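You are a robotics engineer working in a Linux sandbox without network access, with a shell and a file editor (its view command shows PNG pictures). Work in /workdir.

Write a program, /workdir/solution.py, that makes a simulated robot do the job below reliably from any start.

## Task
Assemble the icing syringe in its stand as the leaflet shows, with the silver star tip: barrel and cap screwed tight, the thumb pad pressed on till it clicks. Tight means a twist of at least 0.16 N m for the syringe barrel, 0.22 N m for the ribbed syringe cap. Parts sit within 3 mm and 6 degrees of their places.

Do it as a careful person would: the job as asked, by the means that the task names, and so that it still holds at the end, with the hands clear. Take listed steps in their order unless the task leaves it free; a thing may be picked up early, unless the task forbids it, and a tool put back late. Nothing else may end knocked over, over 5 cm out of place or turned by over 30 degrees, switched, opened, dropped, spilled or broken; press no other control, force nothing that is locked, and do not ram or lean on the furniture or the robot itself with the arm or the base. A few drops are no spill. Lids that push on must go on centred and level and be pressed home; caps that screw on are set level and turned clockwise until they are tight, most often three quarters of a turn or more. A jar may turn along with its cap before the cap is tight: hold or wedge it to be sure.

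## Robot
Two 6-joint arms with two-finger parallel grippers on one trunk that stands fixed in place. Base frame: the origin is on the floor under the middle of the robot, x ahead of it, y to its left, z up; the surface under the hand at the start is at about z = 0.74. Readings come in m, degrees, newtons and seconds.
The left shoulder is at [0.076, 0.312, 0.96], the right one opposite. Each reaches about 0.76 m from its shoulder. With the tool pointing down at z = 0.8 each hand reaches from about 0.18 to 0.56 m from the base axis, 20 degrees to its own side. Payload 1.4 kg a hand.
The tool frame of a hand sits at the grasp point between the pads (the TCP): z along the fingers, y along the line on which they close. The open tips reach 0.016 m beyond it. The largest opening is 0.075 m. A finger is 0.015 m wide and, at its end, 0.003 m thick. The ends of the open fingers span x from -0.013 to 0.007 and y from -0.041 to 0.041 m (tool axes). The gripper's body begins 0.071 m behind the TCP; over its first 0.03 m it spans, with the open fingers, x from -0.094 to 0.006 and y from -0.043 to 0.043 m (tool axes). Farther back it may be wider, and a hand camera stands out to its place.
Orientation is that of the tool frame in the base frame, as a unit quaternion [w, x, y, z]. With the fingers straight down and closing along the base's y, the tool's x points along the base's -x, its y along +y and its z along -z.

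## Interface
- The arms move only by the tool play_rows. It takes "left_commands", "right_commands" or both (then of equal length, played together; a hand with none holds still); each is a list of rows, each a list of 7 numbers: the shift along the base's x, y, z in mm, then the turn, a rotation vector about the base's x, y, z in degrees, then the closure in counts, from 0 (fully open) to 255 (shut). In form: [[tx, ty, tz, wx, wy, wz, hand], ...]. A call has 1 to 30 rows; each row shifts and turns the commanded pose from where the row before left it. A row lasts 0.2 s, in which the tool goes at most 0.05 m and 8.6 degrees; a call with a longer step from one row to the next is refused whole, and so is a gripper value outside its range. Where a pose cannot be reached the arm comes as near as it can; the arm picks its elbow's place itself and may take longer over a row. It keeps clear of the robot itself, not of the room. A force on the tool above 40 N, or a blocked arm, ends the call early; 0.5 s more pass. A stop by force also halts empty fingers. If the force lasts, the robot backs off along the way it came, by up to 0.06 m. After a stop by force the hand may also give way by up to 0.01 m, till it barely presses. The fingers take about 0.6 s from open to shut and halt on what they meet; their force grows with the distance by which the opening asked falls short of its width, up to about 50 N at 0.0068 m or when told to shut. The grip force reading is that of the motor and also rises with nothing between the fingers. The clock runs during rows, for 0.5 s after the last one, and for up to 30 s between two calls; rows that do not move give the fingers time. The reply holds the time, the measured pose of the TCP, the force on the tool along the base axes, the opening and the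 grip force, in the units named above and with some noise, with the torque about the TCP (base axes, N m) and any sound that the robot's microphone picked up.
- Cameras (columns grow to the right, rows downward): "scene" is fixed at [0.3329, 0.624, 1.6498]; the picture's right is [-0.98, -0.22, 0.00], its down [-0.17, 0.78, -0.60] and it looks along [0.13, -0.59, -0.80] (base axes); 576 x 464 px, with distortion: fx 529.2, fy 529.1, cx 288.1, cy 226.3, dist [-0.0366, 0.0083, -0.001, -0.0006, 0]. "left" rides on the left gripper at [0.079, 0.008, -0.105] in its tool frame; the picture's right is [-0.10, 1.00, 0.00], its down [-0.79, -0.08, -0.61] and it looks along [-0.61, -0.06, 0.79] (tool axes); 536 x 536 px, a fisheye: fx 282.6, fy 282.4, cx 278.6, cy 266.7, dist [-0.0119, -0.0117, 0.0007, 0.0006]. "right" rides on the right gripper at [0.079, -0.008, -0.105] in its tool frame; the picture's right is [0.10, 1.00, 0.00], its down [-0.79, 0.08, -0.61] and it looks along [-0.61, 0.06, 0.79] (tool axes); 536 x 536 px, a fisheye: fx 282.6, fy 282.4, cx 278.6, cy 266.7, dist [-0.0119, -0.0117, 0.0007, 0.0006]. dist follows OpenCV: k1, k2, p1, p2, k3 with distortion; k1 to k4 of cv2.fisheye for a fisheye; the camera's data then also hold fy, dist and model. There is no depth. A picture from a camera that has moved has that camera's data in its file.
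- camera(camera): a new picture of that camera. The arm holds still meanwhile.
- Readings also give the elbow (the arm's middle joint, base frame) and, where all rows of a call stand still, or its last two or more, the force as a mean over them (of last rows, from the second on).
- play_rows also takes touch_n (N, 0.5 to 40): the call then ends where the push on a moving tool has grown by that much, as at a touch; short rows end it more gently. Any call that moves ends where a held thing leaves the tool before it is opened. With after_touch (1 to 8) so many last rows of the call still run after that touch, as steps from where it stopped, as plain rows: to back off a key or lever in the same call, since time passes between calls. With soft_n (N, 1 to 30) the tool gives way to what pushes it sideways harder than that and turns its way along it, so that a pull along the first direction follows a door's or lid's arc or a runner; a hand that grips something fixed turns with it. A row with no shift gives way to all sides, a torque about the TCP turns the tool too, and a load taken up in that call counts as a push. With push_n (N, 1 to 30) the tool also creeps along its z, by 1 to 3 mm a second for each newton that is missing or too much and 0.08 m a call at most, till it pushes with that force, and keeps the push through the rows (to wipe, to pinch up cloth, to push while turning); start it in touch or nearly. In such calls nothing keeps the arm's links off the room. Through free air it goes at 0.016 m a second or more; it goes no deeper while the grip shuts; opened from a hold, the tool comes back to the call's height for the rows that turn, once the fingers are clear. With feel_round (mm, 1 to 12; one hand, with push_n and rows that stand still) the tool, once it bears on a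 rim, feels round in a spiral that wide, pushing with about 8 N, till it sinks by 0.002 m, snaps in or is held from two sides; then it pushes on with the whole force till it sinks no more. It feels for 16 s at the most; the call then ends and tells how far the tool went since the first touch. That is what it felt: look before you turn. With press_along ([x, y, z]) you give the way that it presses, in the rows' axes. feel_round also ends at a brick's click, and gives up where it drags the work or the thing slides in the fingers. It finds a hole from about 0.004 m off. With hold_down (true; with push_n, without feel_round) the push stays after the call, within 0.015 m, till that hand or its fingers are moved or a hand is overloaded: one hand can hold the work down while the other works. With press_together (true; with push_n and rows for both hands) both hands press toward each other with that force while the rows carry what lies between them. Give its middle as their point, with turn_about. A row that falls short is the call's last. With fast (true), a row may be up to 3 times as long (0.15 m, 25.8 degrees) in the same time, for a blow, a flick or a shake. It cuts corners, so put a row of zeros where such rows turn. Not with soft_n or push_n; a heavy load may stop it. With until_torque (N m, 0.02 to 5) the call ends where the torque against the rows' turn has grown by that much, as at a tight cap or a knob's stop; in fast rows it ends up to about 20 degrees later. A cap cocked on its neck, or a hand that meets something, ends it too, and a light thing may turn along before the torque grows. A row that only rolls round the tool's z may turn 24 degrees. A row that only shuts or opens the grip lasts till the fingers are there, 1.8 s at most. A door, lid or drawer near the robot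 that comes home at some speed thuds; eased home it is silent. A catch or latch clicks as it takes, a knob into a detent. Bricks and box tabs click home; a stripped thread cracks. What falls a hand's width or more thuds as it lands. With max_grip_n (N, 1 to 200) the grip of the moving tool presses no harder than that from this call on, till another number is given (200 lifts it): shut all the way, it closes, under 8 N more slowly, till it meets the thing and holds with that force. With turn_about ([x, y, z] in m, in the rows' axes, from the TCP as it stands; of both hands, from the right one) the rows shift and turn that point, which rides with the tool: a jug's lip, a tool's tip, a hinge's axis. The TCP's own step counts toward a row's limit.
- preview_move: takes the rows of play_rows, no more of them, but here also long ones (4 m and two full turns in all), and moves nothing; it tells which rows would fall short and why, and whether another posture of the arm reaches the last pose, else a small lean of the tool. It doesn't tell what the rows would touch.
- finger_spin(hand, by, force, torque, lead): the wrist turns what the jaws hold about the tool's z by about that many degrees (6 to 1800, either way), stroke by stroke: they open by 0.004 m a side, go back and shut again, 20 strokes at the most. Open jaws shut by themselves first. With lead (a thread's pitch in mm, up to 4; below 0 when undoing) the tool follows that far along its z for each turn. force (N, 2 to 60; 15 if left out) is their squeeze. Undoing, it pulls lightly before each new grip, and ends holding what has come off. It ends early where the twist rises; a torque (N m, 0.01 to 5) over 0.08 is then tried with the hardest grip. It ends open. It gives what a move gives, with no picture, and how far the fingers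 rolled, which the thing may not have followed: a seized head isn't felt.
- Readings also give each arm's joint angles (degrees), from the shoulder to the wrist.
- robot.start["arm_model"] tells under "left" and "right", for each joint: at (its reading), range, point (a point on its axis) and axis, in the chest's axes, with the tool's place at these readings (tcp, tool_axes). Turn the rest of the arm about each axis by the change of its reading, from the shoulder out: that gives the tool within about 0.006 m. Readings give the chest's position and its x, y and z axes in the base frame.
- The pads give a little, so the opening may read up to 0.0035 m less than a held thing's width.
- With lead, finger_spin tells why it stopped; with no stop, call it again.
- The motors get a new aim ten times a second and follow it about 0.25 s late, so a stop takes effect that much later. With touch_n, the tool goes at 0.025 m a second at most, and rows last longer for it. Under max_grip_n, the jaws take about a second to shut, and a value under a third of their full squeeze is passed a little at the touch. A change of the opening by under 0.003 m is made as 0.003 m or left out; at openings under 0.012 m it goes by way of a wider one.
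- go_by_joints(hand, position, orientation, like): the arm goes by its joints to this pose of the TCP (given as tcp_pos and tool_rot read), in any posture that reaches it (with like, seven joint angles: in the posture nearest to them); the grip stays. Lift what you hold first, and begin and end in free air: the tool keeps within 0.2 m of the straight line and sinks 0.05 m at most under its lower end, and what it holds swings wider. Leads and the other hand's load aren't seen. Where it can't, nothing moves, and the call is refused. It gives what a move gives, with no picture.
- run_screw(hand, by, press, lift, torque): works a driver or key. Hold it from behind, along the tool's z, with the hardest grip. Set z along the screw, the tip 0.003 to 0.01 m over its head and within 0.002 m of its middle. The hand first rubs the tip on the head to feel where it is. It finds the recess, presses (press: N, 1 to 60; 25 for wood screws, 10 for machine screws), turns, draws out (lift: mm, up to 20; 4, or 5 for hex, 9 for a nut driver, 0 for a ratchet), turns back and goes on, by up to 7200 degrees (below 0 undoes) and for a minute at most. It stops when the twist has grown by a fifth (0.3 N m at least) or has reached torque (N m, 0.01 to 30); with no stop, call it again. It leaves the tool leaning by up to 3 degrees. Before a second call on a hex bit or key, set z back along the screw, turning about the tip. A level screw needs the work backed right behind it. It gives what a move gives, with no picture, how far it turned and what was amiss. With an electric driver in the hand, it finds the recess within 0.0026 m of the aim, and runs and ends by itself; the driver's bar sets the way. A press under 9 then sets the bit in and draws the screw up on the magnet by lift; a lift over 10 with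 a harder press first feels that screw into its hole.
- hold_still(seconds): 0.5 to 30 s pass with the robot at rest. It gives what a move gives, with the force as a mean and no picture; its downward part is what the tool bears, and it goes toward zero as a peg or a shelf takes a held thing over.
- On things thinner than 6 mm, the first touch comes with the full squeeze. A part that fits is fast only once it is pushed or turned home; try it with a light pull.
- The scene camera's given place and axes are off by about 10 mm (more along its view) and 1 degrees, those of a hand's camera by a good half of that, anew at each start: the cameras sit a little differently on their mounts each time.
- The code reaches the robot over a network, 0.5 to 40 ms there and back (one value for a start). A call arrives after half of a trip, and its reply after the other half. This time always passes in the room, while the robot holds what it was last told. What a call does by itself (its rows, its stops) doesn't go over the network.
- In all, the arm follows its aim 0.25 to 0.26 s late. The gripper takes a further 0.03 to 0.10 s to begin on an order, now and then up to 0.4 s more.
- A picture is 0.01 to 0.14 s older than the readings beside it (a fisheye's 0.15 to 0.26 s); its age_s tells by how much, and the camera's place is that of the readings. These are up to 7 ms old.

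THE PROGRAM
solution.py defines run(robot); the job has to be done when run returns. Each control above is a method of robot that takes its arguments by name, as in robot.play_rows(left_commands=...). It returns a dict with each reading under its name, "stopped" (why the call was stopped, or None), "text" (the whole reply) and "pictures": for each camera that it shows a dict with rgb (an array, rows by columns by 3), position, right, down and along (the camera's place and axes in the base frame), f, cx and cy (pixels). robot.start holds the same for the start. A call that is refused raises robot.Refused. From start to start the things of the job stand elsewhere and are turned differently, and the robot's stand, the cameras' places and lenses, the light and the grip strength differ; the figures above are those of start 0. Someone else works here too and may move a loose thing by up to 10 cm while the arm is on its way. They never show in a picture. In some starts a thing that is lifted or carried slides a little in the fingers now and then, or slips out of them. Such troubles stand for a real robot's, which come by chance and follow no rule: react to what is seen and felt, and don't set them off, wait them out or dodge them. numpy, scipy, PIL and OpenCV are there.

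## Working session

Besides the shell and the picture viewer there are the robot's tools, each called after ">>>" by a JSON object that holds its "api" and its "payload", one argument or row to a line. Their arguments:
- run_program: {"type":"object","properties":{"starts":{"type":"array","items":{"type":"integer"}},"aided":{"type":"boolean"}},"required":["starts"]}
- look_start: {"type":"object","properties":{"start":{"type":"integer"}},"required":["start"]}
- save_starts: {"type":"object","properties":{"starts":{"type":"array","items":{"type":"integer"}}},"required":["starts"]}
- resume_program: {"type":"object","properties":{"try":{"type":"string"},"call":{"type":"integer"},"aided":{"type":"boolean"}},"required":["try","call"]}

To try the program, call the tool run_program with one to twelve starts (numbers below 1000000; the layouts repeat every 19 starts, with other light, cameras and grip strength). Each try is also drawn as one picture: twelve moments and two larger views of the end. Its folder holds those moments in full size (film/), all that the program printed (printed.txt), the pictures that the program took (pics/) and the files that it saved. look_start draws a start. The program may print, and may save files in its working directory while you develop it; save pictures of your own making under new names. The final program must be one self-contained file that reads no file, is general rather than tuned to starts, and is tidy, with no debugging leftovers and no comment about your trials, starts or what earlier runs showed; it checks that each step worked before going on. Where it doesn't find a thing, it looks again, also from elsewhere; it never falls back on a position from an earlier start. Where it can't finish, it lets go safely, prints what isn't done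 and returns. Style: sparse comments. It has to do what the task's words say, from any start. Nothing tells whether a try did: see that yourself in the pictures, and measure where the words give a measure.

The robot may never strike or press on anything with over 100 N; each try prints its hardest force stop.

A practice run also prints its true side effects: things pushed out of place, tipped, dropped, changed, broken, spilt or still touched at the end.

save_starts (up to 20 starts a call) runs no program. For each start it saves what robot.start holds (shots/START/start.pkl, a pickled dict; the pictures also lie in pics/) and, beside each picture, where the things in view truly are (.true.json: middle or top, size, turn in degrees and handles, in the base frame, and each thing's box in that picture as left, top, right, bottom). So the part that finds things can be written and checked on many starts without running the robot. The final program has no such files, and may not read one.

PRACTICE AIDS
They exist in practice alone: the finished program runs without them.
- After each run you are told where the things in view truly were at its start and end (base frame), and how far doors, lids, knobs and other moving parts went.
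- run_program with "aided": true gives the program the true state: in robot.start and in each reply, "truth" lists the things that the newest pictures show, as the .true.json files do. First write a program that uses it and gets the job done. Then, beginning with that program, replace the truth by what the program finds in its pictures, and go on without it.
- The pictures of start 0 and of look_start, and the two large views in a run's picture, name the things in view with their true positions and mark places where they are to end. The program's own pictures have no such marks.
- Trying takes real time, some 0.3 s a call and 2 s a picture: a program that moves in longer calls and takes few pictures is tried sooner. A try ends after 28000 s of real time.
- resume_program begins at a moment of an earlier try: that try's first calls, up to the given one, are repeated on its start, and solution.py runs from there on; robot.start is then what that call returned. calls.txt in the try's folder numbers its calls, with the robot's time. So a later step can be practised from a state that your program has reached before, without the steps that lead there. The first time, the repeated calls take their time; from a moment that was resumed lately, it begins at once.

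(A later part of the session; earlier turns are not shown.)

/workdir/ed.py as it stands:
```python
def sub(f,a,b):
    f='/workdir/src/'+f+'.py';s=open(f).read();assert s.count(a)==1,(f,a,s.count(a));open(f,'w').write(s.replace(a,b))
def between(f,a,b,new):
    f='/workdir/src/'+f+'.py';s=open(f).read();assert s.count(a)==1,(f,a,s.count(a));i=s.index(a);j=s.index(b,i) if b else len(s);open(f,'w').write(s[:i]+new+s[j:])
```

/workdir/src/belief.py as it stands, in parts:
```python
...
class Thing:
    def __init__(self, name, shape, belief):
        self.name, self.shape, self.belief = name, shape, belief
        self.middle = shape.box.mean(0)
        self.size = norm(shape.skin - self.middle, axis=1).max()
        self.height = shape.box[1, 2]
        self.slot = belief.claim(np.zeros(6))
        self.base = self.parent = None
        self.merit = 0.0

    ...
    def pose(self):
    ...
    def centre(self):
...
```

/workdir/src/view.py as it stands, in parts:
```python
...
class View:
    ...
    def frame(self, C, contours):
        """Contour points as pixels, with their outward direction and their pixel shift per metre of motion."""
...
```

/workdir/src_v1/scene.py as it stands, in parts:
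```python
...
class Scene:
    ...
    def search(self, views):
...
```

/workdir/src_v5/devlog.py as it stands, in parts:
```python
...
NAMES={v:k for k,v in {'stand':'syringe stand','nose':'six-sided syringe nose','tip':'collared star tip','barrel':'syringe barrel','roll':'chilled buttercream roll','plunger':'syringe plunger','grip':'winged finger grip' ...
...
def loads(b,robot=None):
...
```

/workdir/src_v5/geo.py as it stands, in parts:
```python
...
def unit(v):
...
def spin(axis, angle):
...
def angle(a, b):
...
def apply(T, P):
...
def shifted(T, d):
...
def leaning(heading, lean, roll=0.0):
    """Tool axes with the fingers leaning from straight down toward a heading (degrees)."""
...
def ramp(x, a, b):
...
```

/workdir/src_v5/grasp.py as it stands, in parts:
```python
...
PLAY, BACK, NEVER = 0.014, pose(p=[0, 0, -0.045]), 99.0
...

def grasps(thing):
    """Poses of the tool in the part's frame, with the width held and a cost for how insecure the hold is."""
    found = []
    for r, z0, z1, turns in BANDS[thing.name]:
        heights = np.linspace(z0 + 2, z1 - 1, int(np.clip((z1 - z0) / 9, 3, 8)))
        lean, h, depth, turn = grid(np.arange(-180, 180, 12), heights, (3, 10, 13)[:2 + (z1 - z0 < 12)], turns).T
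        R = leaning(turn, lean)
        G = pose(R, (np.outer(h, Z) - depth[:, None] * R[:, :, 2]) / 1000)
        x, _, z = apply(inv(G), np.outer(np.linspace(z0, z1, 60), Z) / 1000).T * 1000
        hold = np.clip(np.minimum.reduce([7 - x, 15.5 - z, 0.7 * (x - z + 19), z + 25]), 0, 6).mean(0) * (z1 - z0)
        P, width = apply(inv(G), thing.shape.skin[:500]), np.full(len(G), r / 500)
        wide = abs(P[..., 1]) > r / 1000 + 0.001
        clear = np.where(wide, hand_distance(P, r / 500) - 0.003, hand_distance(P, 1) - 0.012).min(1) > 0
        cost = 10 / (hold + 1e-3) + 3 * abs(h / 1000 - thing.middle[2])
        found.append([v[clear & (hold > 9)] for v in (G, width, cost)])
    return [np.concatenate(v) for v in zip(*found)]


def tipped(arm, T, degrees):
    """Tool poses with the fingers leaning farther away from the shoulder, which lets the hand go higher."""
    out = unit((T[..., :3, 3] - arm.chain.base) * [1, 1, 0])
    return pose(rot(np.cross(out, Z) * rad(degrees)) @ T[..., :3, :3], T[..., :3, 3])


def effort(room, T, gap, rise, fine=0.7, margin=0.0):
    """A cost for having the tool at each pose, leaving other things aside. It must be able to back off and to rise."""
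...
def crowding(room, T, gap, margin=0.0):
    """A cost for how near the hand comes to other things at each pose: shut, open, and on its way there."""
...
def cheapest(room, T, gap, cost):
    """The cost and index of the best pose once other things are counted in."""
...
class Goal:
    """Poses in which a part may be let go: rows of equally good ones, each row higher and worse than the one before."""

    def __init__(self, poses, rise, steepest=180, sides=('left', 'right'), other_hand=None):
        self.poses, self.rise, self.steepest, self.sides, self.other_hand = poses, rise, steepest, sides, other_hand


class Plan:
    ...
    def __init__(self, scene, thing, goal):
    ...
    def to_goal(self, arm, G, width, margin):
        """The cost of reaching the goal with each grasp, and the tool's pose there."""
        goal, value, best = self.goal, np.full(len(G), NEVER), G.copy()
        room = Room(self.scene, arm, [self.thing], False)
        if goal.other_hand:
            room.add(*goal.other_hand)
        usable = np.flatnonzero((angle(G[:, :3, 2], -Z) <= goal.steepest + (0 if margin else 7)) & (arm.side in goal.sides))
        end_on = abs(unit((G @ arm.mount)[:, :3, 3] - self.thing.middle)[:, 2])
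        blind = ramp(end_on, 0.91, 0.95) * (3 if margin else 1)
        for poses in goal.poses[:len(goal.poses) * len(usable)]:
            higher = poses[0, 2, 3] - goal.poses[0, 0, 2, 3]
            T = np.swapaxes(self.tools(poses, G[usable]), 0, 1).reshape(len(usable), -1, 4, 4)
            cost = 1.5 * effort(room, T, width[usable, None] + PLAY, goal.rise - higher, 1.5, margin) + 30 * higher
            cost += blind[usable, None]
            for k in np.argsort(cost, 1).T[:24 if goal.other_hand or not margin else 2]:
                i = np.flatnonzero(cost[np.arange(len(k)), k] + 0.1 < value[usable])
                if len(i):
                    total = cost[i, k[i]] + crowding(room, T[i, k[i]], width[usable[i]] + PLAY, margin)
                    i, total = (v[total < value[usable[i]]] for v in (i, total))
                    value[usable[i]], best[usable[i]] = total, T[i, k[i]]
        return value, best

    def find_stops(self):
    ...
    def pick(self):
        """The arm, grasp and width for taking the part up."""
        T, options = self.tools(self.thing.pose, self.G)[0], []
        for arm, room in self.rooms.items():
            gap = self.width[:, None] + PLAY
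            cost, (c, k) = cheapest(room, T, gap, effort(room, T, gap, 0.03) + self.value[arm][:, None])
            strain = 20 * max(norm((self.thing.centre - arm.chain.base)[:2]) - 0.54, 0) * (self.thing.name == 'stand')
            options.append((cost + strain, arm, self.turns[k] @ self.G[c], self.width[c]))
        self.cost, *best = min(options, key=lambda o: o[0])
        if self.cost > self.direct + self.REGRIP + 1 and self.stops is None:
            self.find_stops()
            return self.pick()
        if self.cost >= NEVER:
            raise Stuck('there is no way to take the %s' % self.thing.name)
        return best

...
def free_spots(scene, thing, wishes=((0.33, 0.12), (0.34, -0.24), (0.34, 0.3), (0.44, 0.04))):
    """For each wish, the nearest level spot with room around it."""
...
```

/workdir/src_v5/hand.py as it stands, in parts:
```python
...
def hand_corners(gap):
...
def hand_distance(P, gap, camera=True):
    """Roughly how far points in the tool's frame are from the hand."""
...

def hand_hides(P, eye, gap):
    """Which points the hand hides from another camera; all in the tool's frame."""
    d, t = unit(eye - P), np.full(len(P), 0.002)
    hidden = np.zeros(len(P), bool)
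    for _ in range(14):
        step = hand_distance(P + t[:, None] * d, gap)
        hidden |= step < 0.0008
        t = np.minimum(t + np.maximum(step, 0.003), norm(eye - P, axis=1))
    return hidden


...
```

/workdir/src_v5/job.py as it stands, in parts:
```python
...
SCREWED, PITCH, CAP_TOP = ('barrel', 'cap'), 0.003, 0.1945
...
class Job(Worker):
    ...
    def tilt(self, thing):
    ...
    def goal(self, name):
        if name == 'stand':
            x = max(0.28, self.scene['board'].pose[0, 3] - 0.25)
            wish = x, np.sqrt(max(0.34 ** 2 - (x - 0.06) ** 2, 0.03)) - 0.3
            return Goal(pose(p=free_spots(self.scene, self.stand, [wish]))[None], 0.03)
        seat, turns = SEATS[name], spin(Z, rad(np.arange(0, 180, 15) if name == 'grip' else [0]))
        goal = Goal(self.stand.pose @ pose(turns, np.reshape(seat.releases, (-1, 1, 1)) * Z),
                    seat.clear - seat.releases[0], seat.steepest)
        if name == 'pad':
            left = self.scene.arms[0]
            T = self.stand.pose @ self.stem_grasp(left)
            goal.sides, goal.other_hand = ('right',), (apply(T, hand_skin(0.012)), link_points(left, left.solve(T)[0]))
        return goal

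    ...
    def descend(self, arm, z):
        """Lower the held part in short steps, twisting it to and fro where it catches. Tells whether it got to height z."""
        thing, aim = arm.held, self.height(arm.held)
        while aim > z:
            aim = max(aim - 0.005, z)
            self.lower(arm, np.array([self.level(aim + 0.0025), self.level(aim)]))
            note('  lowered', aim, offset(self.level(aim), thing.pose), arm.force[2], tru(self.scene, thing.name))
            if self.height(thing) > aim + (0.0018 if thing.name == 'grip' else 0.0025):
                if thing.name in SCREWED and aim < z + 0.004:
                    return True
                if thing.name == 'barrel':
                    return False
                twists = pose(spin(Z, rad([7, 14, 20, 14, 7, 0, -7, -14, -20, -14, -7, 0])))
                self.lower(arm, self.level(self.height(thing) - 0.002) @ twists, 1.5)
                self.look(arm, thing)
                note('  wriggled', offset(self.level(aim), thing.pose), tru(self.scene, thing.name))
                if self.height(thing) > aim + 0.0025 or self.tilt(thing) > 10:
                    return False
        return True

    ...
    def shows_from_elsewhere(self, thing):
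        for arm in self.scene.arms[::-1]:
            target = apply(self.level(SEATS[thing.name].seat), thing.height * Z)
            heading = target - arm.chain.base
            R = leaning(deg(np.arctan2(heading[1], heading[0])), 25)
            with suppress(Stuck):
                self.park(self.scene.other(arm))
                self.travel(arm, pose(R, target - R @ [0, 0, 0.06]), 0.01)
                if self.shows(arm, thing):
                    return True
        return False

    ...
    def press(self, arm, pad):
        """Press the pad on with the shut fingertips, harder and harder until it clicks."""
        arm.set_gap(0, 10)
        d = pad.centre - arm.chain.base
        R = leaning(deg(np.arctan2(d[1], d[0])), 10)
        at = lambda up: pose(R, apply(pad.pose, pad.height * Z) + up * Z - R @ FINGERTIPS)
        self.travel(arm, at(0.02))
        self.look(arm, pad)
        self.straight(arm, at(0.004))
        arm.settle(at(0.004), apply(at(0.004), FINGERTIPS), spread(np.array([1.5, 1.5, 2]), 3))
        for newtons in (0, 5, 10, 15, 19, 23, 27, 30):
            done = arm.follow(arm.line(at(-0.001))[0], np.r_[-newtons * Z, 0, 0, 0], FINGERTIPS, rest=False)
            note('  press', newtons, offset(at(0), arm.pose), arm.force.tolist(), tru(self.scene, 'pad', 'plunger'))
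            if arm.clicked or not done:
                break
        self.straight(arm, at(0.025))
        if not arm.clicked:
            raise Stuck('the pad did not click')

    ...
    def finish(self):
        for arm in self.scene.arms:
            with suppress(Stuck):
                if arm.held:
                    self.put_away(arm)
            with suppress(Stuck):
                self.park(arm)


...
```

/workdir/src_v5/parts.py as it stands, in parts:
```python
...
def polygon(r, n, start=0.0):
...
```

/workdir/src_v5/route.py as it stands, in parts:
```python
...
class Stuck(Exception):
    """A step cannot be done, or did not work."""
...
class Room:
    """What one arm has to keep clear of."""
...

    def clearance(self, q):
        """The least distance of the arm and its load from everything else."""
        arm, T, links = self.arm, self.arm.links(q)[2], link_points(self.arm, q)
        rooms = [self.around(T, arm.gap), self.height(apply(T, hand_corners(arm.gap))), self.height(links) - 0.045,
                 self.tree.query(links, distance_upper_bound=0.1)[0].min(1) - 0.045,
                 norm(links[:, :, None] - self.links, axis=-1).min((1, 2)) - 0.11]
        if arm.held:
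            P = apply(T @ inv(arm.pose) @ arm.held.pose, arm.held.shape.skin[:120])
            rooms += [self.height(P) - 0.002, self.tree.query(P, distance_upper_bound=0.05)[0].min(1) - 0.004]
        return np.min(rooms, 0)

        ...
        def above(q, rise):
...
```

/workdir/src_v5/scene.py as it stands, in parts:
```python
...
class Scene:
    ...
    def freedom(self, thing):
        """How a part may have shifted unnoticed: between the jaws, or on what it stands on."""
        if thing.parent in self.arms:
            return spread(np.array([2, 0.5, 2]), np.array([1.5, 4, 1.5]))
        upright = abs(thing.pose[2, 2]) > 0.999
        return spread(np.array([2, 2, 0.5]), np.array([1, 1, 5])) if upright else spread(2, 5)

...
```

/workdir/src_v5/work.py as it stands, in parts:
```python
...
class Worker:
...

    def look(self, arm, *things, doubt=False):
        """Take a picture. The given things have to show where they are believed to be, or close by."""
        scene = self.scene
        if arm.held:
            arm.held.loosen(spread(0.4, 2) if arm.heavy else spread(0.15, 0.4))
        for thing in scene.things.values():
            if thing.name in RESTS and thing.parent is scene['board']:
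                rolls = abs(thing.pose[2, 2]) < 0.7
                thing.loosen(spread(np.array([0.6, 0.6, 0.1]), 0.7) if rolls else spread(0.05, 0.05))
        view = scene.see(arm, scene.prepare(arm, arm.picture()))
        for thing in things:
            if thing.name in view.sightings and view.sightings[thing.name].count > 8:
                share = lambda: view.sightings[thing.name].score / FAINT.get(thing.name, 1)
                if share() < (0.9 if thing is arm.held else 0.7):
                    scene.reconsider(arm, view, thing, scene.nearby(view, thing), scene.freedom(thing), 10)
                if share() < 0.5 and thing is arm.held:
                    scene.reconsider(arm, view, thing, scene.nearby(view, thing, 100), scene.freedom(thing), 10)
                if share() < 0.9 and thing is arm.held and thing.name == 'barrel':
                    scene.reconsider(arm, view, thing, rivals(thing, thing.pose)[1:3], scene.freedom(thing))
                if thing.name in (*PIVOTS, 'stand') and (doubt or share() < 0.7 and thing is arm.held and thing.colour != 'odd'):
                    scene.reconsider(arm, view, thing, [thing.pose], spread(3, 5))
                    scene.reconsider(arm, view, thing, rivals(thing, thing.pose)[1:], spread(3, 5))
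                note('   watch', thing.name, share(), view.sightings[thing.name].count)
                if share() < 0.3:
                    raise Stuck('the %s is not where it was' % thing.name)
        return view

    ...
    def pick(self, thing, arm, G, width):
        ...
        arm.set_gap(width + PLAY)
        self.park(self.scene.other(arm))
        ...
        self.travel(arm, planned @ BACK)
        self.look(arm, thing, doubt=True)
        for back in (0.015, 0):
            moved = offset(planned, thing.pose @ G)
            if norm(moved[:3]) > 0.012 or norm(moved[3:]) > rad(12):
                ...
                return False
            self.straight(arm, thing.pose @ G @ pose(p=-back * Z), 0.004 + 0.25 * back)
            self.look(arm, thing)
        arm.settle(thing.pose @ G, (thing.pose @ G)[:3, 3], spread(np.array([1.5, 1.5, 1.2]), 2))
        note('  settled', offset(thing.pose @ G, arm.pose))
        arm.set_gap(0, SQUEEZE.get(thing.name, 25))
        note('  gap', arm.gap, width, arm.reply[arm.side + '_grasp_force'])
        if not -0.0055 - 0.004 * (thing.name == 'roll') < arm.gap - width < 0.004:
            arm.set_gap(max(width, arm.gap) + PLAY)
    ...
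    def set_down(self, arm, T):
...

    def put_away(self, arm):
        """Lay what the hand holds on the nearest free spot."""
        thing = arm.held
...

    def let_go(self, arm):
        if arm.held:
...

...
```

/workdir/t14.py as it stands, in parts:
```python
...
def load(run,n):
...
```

View /workdir/v/a.png

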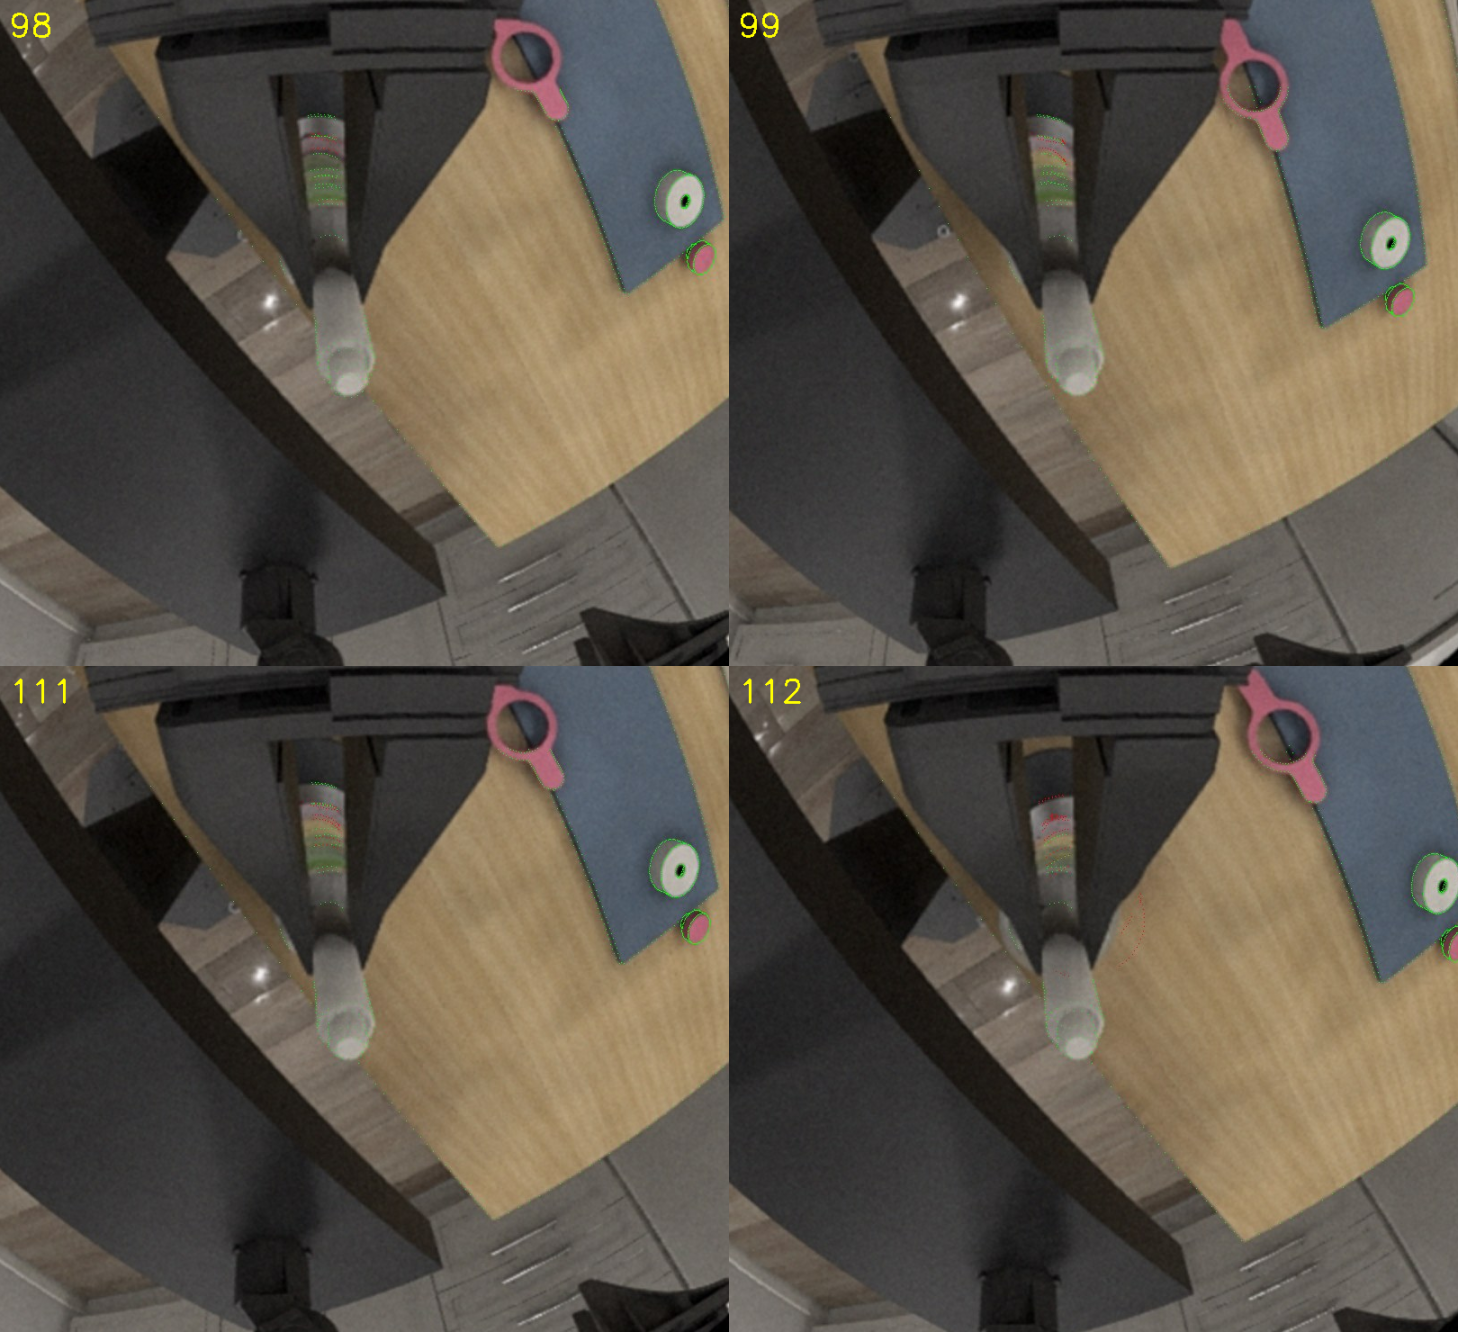

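```bash
cd /workdir && python - <<'EOF'
from t14 import *
for n in (97,98,99,110,111,112,113,114):
    b,side,pic,truth=pickle.load(open('runs/047_start13/st/%03d.pkl'%n,'rb'));T={NAMES.get(t['name'],t['name']):t for t in truth}
    job=loads(b);S=job.scene
    print(n,*[(k,T[k]['centre'],T[k]['tilt']) for k in('stand','barrel','plunger') if k in T],'| before: stand',S['stand'].centre.round(4),'tilt %.1f'%angle(S['stand'].pose[:3,2],Z),'plunger',S['plunger'].centre.round(4))
EOF
grep -E "^c449 " runs/047_start13/log.txt | grep -E "fit|guess" | cut -c1-100 | head -5
```

```text
97 ('stand', [0.281, -0.039, 0.772], 0) ('barrel', [0.282, -0.039, 0.872], 0) ('plunger', [0.38, 0.275, 0.782], 99) | before: stand [ 0.2802 -0.0361  0.7716] tilt 0.1 plunger [0.3801 0.2794 0.7811]
98 ('stand', [0.281, -0.039, 0.772], 0) ('barrel', [0.282, -0.039, 0.872], 0) ('plunger', [0.283, -0.036, 0.983], 1) | before: stand [ 0.2802 -0.0362  0.7716] tilt 0.1 plunger [ 0.2792 -0.0349  0.9826]
99 ('stand', [0.281, -0.039, 0.772], 0) ('barrel', [0.282, -0.039, 0.872], 0) ('plunger', [0.282, -0.038, 0.982], 2) | before: stand [ 0.2804 -0.0372  0.7716] tilt 0.1 plunger [ 0.2802 -0.0362  0.9808]
110 ('stand', [0.281, -0.039, 0.772], 0) ('barrel', [0.282, -0.039, 0.872], 0) ('plunger', [0.283, -0.038, 0.98], 1) | before: stand [ 0.2801 -0.0365  0.772 ] tilt 0.0 plunger [ 0.2798 -0.0357  0.9815]
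111 ('stand', [0.281, -0.039, 0.772], 0) ('barrel', [0.282, -0.039, 0.872], 0) ('plunger', [0.282, -0.038, 0.978], 1) | before: stand [ 0.2802 -0.0368  0.772 ] tilt 1.1 plunger [ 0.2807 -0.0345  0.9771]
112 ('stand', [0.281, -0.039, 0.772], 0) ('barrel', [0.282, -0.037, 0.873], 2) ('plunger', [0.283, -0.035, 0.958], 1) | before: stand [ 0.28   -0.0366  0.772 ] tilt 1.2 plunger [ 0.2805 -0.0314  0.9576]
113 ('stand', [0.281, -0.039, 0.772], 0) ('barrel', [0.286, -0.04, 0.873], 4) ('plunger', [0.29, -0.04, 0.956], 2) | before: stand [ 0.2798 -0.0366  0.772 ] tilt 1.2 plunger [ 0.2816 -0.0353  0.9535]
114 ('stand', [0.281, -0.039, 0.772], 0) ('barrel', [0.281, -0.039, 0.872], 0) ('plunger', [0.281, -0.04, 0.939], 0) | before: stand [ 0.2806 -0.0371  0.772 ] tilt 1.3 plunger [ 0.2824 -0.0338  0.9389]
c449 t785 p111        fit 0 0.2674
c449 t785 p111        fit 1.5 0.4948
c449 t785 p112        guess plunger 0.5735 0.5763 112.6 [-0.1 0.0 0.2 | -0.1 0.1 0.0]
c449 t785 p112        guess plunger 0.5735 0.5722 101 [0.0 0.2 -1.3 | 0.9 -0.6 -0.0]
c449 t785 p112        guess plunger 0.5735 0.5763 112.6 [-0.1 0.0 0.2 | -0.1 0.1 0.0]
```

```bash
cd /workdir && grep -h "wriggled" runs/04[2-7]*/log.txt | awk '{n="";for(i=1;i<=NF;i++) if($i=="true"){n=$(i-1);break}; print n, ($7<2.5?"ok":"caught")}' | sort | uniq -c; for p in nose tip barrel roll plunger grip cap pad; do echo -n "$p: "; for f in runs/04[2-7]*/log.txt; do awk -v p=$p '$4=="pick"&&$5==p{b=$9} $4=="place"&&$5=="True"&&b!=""{printf "%.0f ",b;b=""} $4=="pick"&&$5!=p{b=""}' $f; done | tr ' ' '\n' | sort -n | uniq -c | awk '{printf "%s(x%s) ",$2,$1}'; echo; done
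```

```text
      9 barrel caught
      2 cap ok
      2 grip caught
      4 grip ok
      1 nose caught
      2 nose ok
      7 pad caught
      4 pad ok
      1 plunger ok
      1 roll caught
      5 roll ok
      1 tip ok
nose: 0(x21) 24(x5) 48(x3) 
tip: 12(x14) 24(x3) 36(x3) 60(x1) 72(x2) 84(x3) 
barrel: 0(x28) 
roll: 24(x13) 36(x6) 48(x1) 108(x1) 120(x2) 132(x1) 
plunger: 24(x5) 36(x11) 60(x2) 84(x5) 
grip: 0(x10) 12(x13) 
cap: 0(x20) 
pad: 24(x14) 36(x5) 60(x5) 
```

```bash
cd /workdir && cat t12.py && python - <<'EOF'
from ed import *
sub('hand','''def hand_hides(P, eye, gap):
    """Which points the hand hides from another camera; all in the tool's frame."""
    d, t = unit(eye - P), np.full(len(P), 0.002)
    hidden = np.zeros(len(P), bool)
    for _ in range(14):
        step = hand_distance(P + t[:, None] * d, gap)
        hidden |= step < 0.0008
        t = np.minimum(t + np.maximum(step, 0.003), norm(eye - P, axis=1))
    return hidden
''','''def hand_hides(P, eye, gap, camera=True):
    """Which points the hand hides from an eye; all in the tool's frame."""
    d, t = unit(eye - P), np.full(P.shape[:-1], 0.002)
    hidden = np.zeros(t.shape, bool)
    for _ in range(14):
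        step = hand_distance(P + t[..., None] * d, gap, camera)
        hidden |= step < 0.0008
        t = np.minimum(t + np.maximum(step, 0.003), norm(eye - P, axis=-1))
    return hidden
''')
sub('route','''    def clearance(self, q):''','''    def in_sight(self, T, gap, P):
        """The share of the points that the camera sees past the fingers, with the hand at each pose."""
        P, eye = apply(inv(T), P), self.arm.mount[:3, 3]
        return np.mean((angle(P - eye, self.arm.mount[:3, 2]) < 52) & ~hand_hides(P, eye, gap[:, None], False), 1)

    def screened(self, T):
        """Whether something stands between the camera and the fingertips, with the hand at each pose."""
        line = np.linspace(self.arm.mount[:3, 3], 0.008 * Z, 20)[:-3]
        return self.tree.query(apply(T, line), distance_upper_bound=0.005)[0].min(-1) < 1

    def clearance(self, q):''')
EOF
cat > t30.py <<'EOF'
from t14 import *
import re,glob
for r in ('047','044'):
  for f in sorted(glob.glob('runs/%s*/log.txt'%r)):
    done=set();out=''
    for l in open(f):
        m=re.search(r' p(\d+) +above.* (\w+) true',l)
        if m and m[2] not in done:
            done.add(m[2]);job,arm=load(f.split('/')[1],int(m[1]));S=job.scene;t=S[m[2]]
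            P=np.concatenate([apply(u.pose,u.shape.skin[:40]) for u in S.things.values() if job.stand in(u,u.parent) and u.name in('stand','barrel','grip')])
            out+=' %s%.0f:%.2f'%(m[2][:3],angle(arm.pose[:3,2],-Z),Room(S,arm).in_sight(arm.pose[None],np.array([arm.gap]),P)[0])
    print(f[5:16],out)
EOF
python t30.py
```

```text
"offline planner test"
from t10 import *
from job import *
def setup(n):
    r=Fake(n);S=Scene.__new__(Scene);S.belief=Belief();S.arms=[Arm(r,s,S.belief) for s in('left','right')]
    S.things={k:Thing(k,s,S.belief) for k,s in SH.items()}
    for k,T in pickle.load(open(f'/tmp/found{n}.pkl','rb')).items(): S[k].put(T,spread(0,0))
    J=Job.__new__(Job);J.scene=S;J.stand=S['stand']
    return J,S
if __name__=='__main__':
  for n in map(int,sys.argv[1:]):
    J,S=setup(n);out='%2d'%n;t0=time.time()
    for k in ['stand',*SEATS]:
        t=S[k]
        try: goal=J.goal(k)
        except Stuck as e: out+=' GOAL!!!';continue
        if k=='stand': out+=' (%.2f %.2f)'%tuple(goal.poses[0,0,:2,3])
        out+=' |'+k[:3]
        try:
            P=Plan(S,t,goal)
            for i in range(4):
                arm,G,w=P.pick();T=t.pose@G;arm.q=arm.solve(T)[0];arm.gap=w-.001
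                out+=' %s%.1f b%.0f l%.0f'%(arm.side[0].upper(),P.cost,angle(G[:3,2],-Z),angle(T[:3,2],-Z))
                dest,final=P.place(arm)
                t.put(dest,spread(0,0));out+='>%.0f'%angle((dest@G)[:3,2],-Z)
                if final:
                    h=(dest@pose(p=t.middle))[2,3]-t.middle[2]-goal.poses[0,0,2,3]
                    if h>.001: out+='+%.0f'%(h*1000)
                    break
        except Stuck: out+=' STUCK!!!'
        t.put(goal.poses[0,0] if k=='stand' else S['stand'].pose@pose(p=[0,0,SEATS[k].seat]),spread(0,0))
    print(out,'%.0fs'%(time.time()-t0),flush=True)
047_start0/  nos2:0.97 tip12:1.00 bar2:1.00 rol25:1.00 plu38:0.80 gri13:1.00 cap2:1.00 pad61:0.53
047_start11  nos2:1.00 tip13:1.00 bar1:1.00 rol25:0.99 plu38:0.85 gri12:1.00 cap2:1.00 pad25:1.00
047_start12  nos49:0.97 tip84:0.33 bar1:1.00 rol26:0.99 plu84:0.24 gri15:1.00 cap3:1.00 pad37:0.85
047_start13  nos47:1.00 tip83:0.42 bar2:1.00 rol26:1.00 plu58:0.33 gri2:1.00 cap2:1.00 pad25:1.00
047_start17  nos2:0.97 tip12:1.00 bar2:1.00 rol63:0.54
047_start18  nos27:1.00 tip13:1.00 bar2:1.00 rol25:1.00 plu25:1.00 gri1:1.00 cap3:1.00 pad38:0.84
047_start6/  nos2:0.97 tip26:1.00 bar1:1.00 rol36:0.89 plu38:0.85 gri14:1.00 cap2:1.00 pad60:0.56
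047_start8/  nos2:0.97 tip13:1.00 bar2:1.00 rol26:1.00 plu38:0.82 gri2:1.00 cap2:1.00 pad25:0.99
044_start0/  nos1:0.97 tip12:1.00 bar1:1.00 rol24:1.00 plu38:0.80 gri13:1.00 cap2:1.00 pad33:0.96
044_start3/  nos26:1.00 tip12:1.00 bar2:1.00 rol24:1.00 plu83:0.29 gri3:1.00 cap2:1.00 pad37:0.85
044_start4/  nos2:1.00 tip38:0.97 bar2:1.00 rol26:1.00 plu26:0.97 gri2:1.00 cap1:1.00 pad26:0.99
044_start5/  nos1:0.97 tip72:0.33 bar2:1.00 rol37:0.82 plu38:0.82 gri2:1.00 cap2:1.00 pad26:1.00
044_start6/  nos2:0.97 tip26:1.00 bar2:1.00 rol37:0.89 plu38:0.85 gri12:1.00 cap2:1.00 pad37:0.90
044_start7/  nos1:1.00 tip13:1.00 bar2:1.00 rol60:0.54 plu88:0.14 gri2:1.00 cap2:1.00 pad25:0.98
```

```bash
cd /workdir && python - <<'EOF'
from ed import *
sub('grasp','''    def __init__(self, poses, rise, steepest=180, sides=('left', 'right'), other_hand=None):
        self.poses, self.rise, self.steepest, self.sides, self.other_hand = poses, rise, steepest, sides, other_hand
''','''    def __init__(self, poses, rise, steepest=180, marks=None):
        self.poses, self.rise, self.steepest, self.marks = poses, rise, steepest, marks
        self.sides, self.other_hand = ('left', 'right'), None
''')
sub('grasp','''each row higher and worse than the one before."""''','''each row higher and worse than the one before.
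    Marks are points that the camera should see from there."""''')
sub('grasp','''        end_on = abs(unit((G @ arm.mount)[:, :3, 3] - self.thing.middle)[:, 2])
        blind = ramp(end_on, 0.91, 0.95) * (3 if margin else 1)
''','''        blind = end_on(self.thing, G)
''')
sub('grasp','''            cost += blind[usable, None]
''','''''')
sub('grasp','''                    total = cost[i, k[i]] + crowding(room, T[i, k[i]], width[usable[i]] + PLAY, margin)
''','''                    total = cost[i, k[i]] + crowding(room, T[i, k[i]], width[usable[i]] + PLAY, margin)
                    if goal.marks is not None:
                        sight = room.in_sight(T[i, k[i]], width[usable[i]], goal.marks)
                        total += (blind[usable[i]] + ramp(sight, 0.75, 0.3)) * (2.5 if margin else 0.8)
''')
sub('grasp','''def grasps(thing):''','''def end_on(thing, G):
    """Near 1 for grasps in which the camera looks along the part's axis, and so cannot tell its tilt."""
    return ramp(abs(unit((G @ MOUNTS['left'])[:, :3, 3] * [1, 1, 1] - thing.middle)[:, 2]), 0.91, 0.95)


def grasps(thing):''')
sub('grasp',' * [1, 1, 1] - thing.middle',' - thing.middle')
sub('grasp',"3 * abs(h / 1000 - thing.middle[2])\n","3 * abs(h / 1000 - thing.middle[2]) + 0.5 * end_on(thing, G)\n")
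sub('grasp','''            cost, (c, k) = cheapest(room, T, gap, effort(room, T, gap, 0.03) + self.value[arm][:, None])
''','''            cost = effort(room, T, gap, 0.03) + self.value[arm][:, None]
            cost[cost < NEVER] += 2 * room.screened(T[cost < NEVER])
            cost, (c, k) = cheapest(room, T, gap, cost)
''')
sub('grasp','''        self.cost, *best = min(options, key=lambda o: o[0])
        if self.cost >= NEVER:
            raise Stuck('there is nowhere to take the %s' % self.thing.name)
        return best
''','''        self.cost, *best = min(options, key=lambda o: o[0])
        return best if self.cost < 20 else (anywhere(self.scene, arm), False)
''')
open('src/grasp.py','a').write('''

def anywhere(scene, arm):
    """A pose on a free spot for whatever a hand holds, however it holds it."""
    thing = arm.held
    spot, = free_spots(scene, thing, [thing.centre[:2] if arm.heavy else (0.36, 0.2 * arm.sign)])
    tool = arm.pose if arm.heavy else pose(outward(arm, spot, 10))
    T = tool @ inv(arm.pose) @ thing.pose
    lowest = min(apply(T, thing.shape.P)[:, 2].min(), apply(tool, hand_corners(OPEN))[:, 2].min() - 0.005)
    return shifted(T, spot - [*apply(T, thing.middle)[:2], lowest])
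''')
sub('grasp','''def tipped(arm''','''def outward(arm, point, lean):
    """Tool axes with the fingers leaning away from the shoulder, toward a point."""
    d = point - arm.chain.base
    return leaning(deg(np.arctan2(d[1], d[0])), lean)


def tipped(arm''')
between('work',"    def put_away(self","    def let_go",'')
sub('job',"self.put_away(arm)","self.set_down(arm, anywhere(self.scene, arm))")
sub('job','''            heading = target - arm.chain.base
            R = leaning(deg(np.arctan2(heading[1], heading[0])), 25)
''','''            R = outward(arm, target, 25)
''')
sub('job','''        d = pad.centre - arm.chain.base
        R = leaning(deg(np.arctan2(d[1], d[0])), 10)
''','''        R = outward(arm, pad.centre, 10)
''')
sub('job','''        goal = Goal(self.stand.pose @ pose(turns, np.reshape(seat.releases, (-1, 1, 1)) * Z),
                    seat.clear - seat.releases[0], seat.steepest)
''','''        marks = [apply(t.pose, t.shape.skin[:40]) for t in (self.stand, self.scene['barrel']) if self.stand in (t, t.parent)]
        goal = Goal(self.stand.pose @ pose(turns, np.reshape(seat.releases, (-1, 1, 1)) * Z),
                    seat.clear - seat.releases[0], seat.steepest, np.concatenate(marks))
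''')
sub('scene',"np.array([1, 1, 5])) if upright","np.array([0.2, 0.2, 5])) if upright")
sub('work',"view.sightings[thing.name].count > 8:","view.sightings[thing.name].count > (45 if thing.name == 'stand' else 8):")
sub('work',"def look(self, arm, *things, doubt=False):","def look(self, arm, *things, doubt=False, least=0.3):")
sub('work',"                if share() < 0.3:\n","                thing.shown = share()\n                if share() < least:\n")
sub('belief',"self.merit = 0.0","self.merit = self.shown = 0.0")
sub('work','''        self.look(arm, thing, doubt=True)
''','''        self.look(arm, thing, doubt=True)
        least = np.clip(0.62 * thing.shown, 0.3, 0.5)
''')
sub('work','''0.004 + 0.25 * back)
            self.look(arm, thing)
''','''0.004 + 0.25 * back)
            self.look(arm, thing, least=least)
''')
sub('job','''                twists = pose(spin(Z, rad([7, 14, 20, 14, 7, 0, -7, -14, -20, -14, -7, 0])))
''','''                self.look(arm, thing)
                if self.tilt(thing) > 7:
                    return False
                swing = 7 if arm.pose[2, 2] < -0.7 else 2.5
                twists = pose(spin(Z, rad(swing) * np.array([1, 2, 3, 2, 1, 0, -1, -2, -3, -2, -1, 0])))
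''')
sub('t12','XX','XX') if 0 else None
EOF
sed -i "s/t.put(goal.poses\[0,0\] if k=='stand' else S\['stand'\].pose@pose(p=\[0,0,SEATS\[k\].seat\]),spread(0,0))/t.put(goal.poses[0,0],spread(0,0)) if k=='stand' else t.put(S['stand'].pose@pose(p=[0,0,SEATS[k].seat]),spread(0,0),S['stand'])/; s/dest,final=P.place(arm)/arm.held=t;dest,final=P.place(arm);arm.held=None/" t12.py
(python t12.py 0 2 3 5 7 10 12 > /tmp/a.txt &  python t12.py 13 14 15 16 17 18 4 > /tmp/b.txt; wait); cat /tmp/a.txt /tmp/b.txt | sed 's/|bar[^|]*//; s/|gri[^|]*//; s/|cap[^|]*//; s/|sta[^|]*//'
```

```text
 0 (0.28 -0.04) |nos L1.1 b0 l0>0 |tip L1.3 b12 l12>12+11 |rol L1.5 b24 l24>24+16 |plu R0.9 b36 l36>36 |pad R6.7 b132 l50>36 R2.5 b60 l36>60 43s
 2 (0.28 -0.04) |nos L2.6 b24 l24>24 |tip L1.5 b12 l12>12+11 |rol L1.5 b24 l24>24+16 |plu R3.9 b48 l51>48 |pad R1.7 b24 l23>24 47s
 3 (0.28 -0.04) |nos L2.5 b24 l24>24 |tip L1.2 b12 l11>12+11 |rol L1.5 b24 l24>24+16 |plu R6.9 b120 l48>21 R3.8 b72 l27>72 |pad R1.8 b36 l35>36 41s
 5 (0.28 -0.04) |nos L1.5 b0 l1>0 |tip L1.4 b24 l24>24+11 |rol L1.6 b36 l36>36+10 |plu R0.8 b36 l36>36 |pad R1.7 b24 l23>24 41s
 7 (0.28 -0.04) |nos L1.0 b0 l16>0 |tip L1.2 b12 l11>12+11 |rol L3.8 b120 l30>60+23 |plu R4.4 b84 l25>84 |pad R1.8 b24 l20>24 44s
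10 (0.32 -0.08) |nos L1.4 b0 l15>0 |tip L1.9 b36 l33>36+11 |rol L1.6 b36 l37>36+10 |plu R0.8 b24 l24>24 |pad R3.7 b60 l13>60 37s
12 (0.28 -0.04) |nos R2.4 b24 l25>24 |tip L8.3 b120 l37>38 L3.0 b84 l2>84+11 |rol L1.6 b24 l25>24+16 |plu R7.6 b132 l34>33 R3.7 b72 l27>72 |pad R1.7 b24 l24>24 40s
13 (0.28 -0.04) |nos L2.1 b0 l0>0 |tip L5.3 b120 l36>38 L2.1 b48 l34>48+11 |rol L1.5 b24 l25>24+16 |plu L4.4 b48 l51>48 |pad R1.9 b24 l23>24 42s
14 (0.28 -0.04) |nos L1.1 b0 l19>0 |tip L1.4 b12 l12>12+11 |rol L3.9 b120 l31>60+23 |plu R0.7 b24 l24>24 |pad R1.8 b24 l23>24 42s
15 (0.28 -0.04) |nos L1.1 b0 l21>0 |tip L4.7 b84 l1>84+23 |rol L3.4 b120 l30>60+10 |plu R0.9 b36 l36>36 |pad R1.9 b36 l33>36 43s
16 (0.28 -0.04) |nos L1.3 b0 l0>0 |tip L2.0 b48 l36>48+11 |rol L1.5 b24 l24>24+16 |plu L0.9 b36 l37>36 |pad R1.7 b24 l28>24 40s
17 (0.28 -0.04) |nos L1.2 b0 l1>0 |tip L1.2 b12 l11>12+11 |rol L3.8 b120 l30>60+23 |plu R0.7 b24 l24>24 |pad R1.6 b24 l23>24 41s
18 (0.28 -0.04) |nos L2.9 b24 l24>24 |tip L1.2 b12 l12>12+11 |rol L1.5 b24 l25>24+16 |plu R0.7 b24 l24>24 |pad R1.9 b36 l36>36 38s
 4 (0.28 -0.04) |nos R1.4 b0 l1>0 |tip L1.7 b36 l33>36+11 |rol L1.6 b24 l24>24+16 |plu R0.7 b24 l24>24 |pad R1.7 b24 l24>24 40s
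```

```bash
cd /workdir && python - <<'EOF'
from ed import *
sub('job','''        marks = [apply(t.pose, t.shape.skin[:40]) for t in (self.stand, self.scene['barrel']) if self.stand in (t, t.parent)]
        goal = Goal(self.stand.pose @ pose(turns, np.reshape(seat.releases, (-1, 1, 1)) * Z),
                    seat.clear - seat.releases[0], seat.steepest, np.concatenate(marks))
''','''        marks = [(*p, min(seat.meet, CAP_TOP) - below) for p in polygon(0.022, 12) for below in (0.005, 0.025, 0.05)]
        goal = Goal(self.stand.pose @ pose(turns, np.reshape(seat.releases, (-1, 1, 1)) * Z),
                    seat.clear - seat.releases[0], seat.steepest, apply(self.stand.pose, marks))
''')
EOF
(python t12.py 0 3 7 12 > /tmp/a.txt &  python t12.py 13 14 15 17 > /tmp/b.txt; wait); cat /tmp/a.txt /tmp/b.txt | sed 's/|bar[^|]*//; s/|gri[^|]*//; s/|cap[^|]*//; s/|sta[^|]*//'
```

```text
 0 (0.28 -0.04) |nos L1.1 b0 l0>0 |tip L1.3 b12 l12>12+11 |rol L1.5 b24 l24>24+16 |plu R0.9 b36 l36>36 |pad R6.7 b132 l50>36 R2.5 b60 l36>60 37s
 3 (0.28 -0.04) |nos L2.5 b24 l24>24 |tip L1.2 b12 l11>12+11 |rol L1.5 b24 l24>24+16 |plu R5.2 b120 l48>21 L1.9 b84 l15>84 |pad R1.8 b36 l35>36 37s
 7 (0.28 -0.04) |nos L1.0 b0 l16>0 |tip L1.2 b12 l11>12+11 |rol L3.5 b108 l18>72+23 |plu R2.5 b84 l25>84 |pad R1.8 b24 l20>24 36s
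12 (0.28 -0.04) |nos R2.4 b24 l25>24 |tip L8.3 b120 l37>38 L3.0 b84 l2>84+11 |rol L1.6 b24 l25>24+16 |plu R5.9 b132 l34>33 R1.9 b72 l27>72 |pad R1.7 b24 l24>24 38s
13 (0.28 -0.04) |nos L2.1 b0 l0>0 |tip L5.3 b120 l36>38 L2.1 b48 l34>48+11 |rol L1.5 b24 l25>24+16 |plu L4.4 b48 l51>48 |pad R1.9 b24 l23>24 40s
14 (0.28 -0.04) |nos L1.1 b0 l19>0 |tip L1.4 b12 l12>12+11 |rol L3.9 b108 l19>72+23 |plu R0.7 b24 l24>24 |pad R1.8 b24 l23>24 41s
15 (0.28 -0.04) |nos L1.1 b0 l21>0 |tip L4.1 b72 l11>72+17 |rol L2.2 b120 l30>60+16 |plu R0.9 b36 l36>36 |pad R1.9 b36 l33>36 39s
17 (0.28 -0.04) |nos L1.2 b0 l1>0 |tip L1.2 b12 l11>12+11 |rol L3.5 b108 l18>72+23 |plu R0.7 b24 l24>24 |pad R1.6 b24 l23>24 42s
```

```bash
cd /workdir && sed -i "s/out+='>%.0f'%angle((dest@G)\[:3,2\],-Z)/out+='>%.0f%s'%(angle((dest@G)[:3,2],-Z),'^' if (dest@G)[2,0]>.2 else '')/" t12.py
(python t12.py 3 7 12 2 > /tmp/a.txt &  python t12.py 13 15 17 0 > /tmp/b.txt; wait); cat /tmp/a.txt /tmp/b.txt | sed 's/|bar[^|]*//; s/|gri[^|]*//; s/|cap[^|]*//; s/|sta[^|]*//'
```

```text
 3 (0.28 -0.04) |nos L2.5 b24 l24>24 |tip L1.2 b12 l11>12+11 |rol L1.5 b24 l24>24+16 |plu R5.2 b120 l48>21 L1.9 b84 l15>84 |pad R1.8 b36 l35>36 38s
 7 (0.28 -0.04) |nos L1.0 b0 l16>0 |tip L1.2 b12 l11>12+11 |rol L3.5 b108 l18>72^+23 |plu R2.5 b84 l25>84 |pad R1.8 b24 l20>24 41s
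12 (0.28 -0.04) |nos R2.4 b24 l25>24 |tip L8.3 b120 l37>38 L3.0 b84 l2>84+11 |rol L1.6 b24 l25>24+16 |plu R5.9 b132 l34>33 R1.9 b72 l27>72 |pad R1.7 b24 l24>24 32s
 2 (0.28 -0.04) |nos L2.6 b24 l24>24 |tip L1.5 b12 l12>12+11 |rol L1.5 b24 l24>24+16 |plu R3.9 b48 l51>48^ |pad R1.7 b24 l23>24 36s
13 (0.28 -0.04) |nos L2.1 b0 l0>0 |tip L5.3 b120 l36>38 L2.1 b48 l34>48+11 |rol L1.5 b24 l25>24+16 |plu L4.4 b48 l51>48^ |pad R1.9 b24 l23>24 38s
15 (0.28 -0.04) |nos L1.1 b0 l21>0 |tip L4.1 b72 l11>72^+17 |rol L2.2 b120 l30>60+16 |plu R0.9 b36 l36>36 |pad R1.9 b36 l33>36 34s
17 (0.28 -0.04) |nos L1.2 b0 l1>0 |tip L1.2 b12 l11>12+11 |rol L3.5 b108 l18>72^+23 |plu R0.7 b24 l24>24 |pad R1.6 b24 l23>24 36s
 0 (0.28 -0.04) |nos L1.1 b0 l0>0 |tip L1.3 b12 l12>12+11 |rol L1.5 b24 l24>24+16 |plu R0.9 b36 l36>36 |pad R6.7 b132 l50>36^ R2.5 b60 l36>60^ 35s
```

```bash
cd /workdir; python build.py
```

```text
lines 2083 dups set()
unused top ['camera_pose']
unused methods []
unused attrs {'rgb', 'force'}
dev words []
long lines [146, 814, 1203, 1797, 1863]
```

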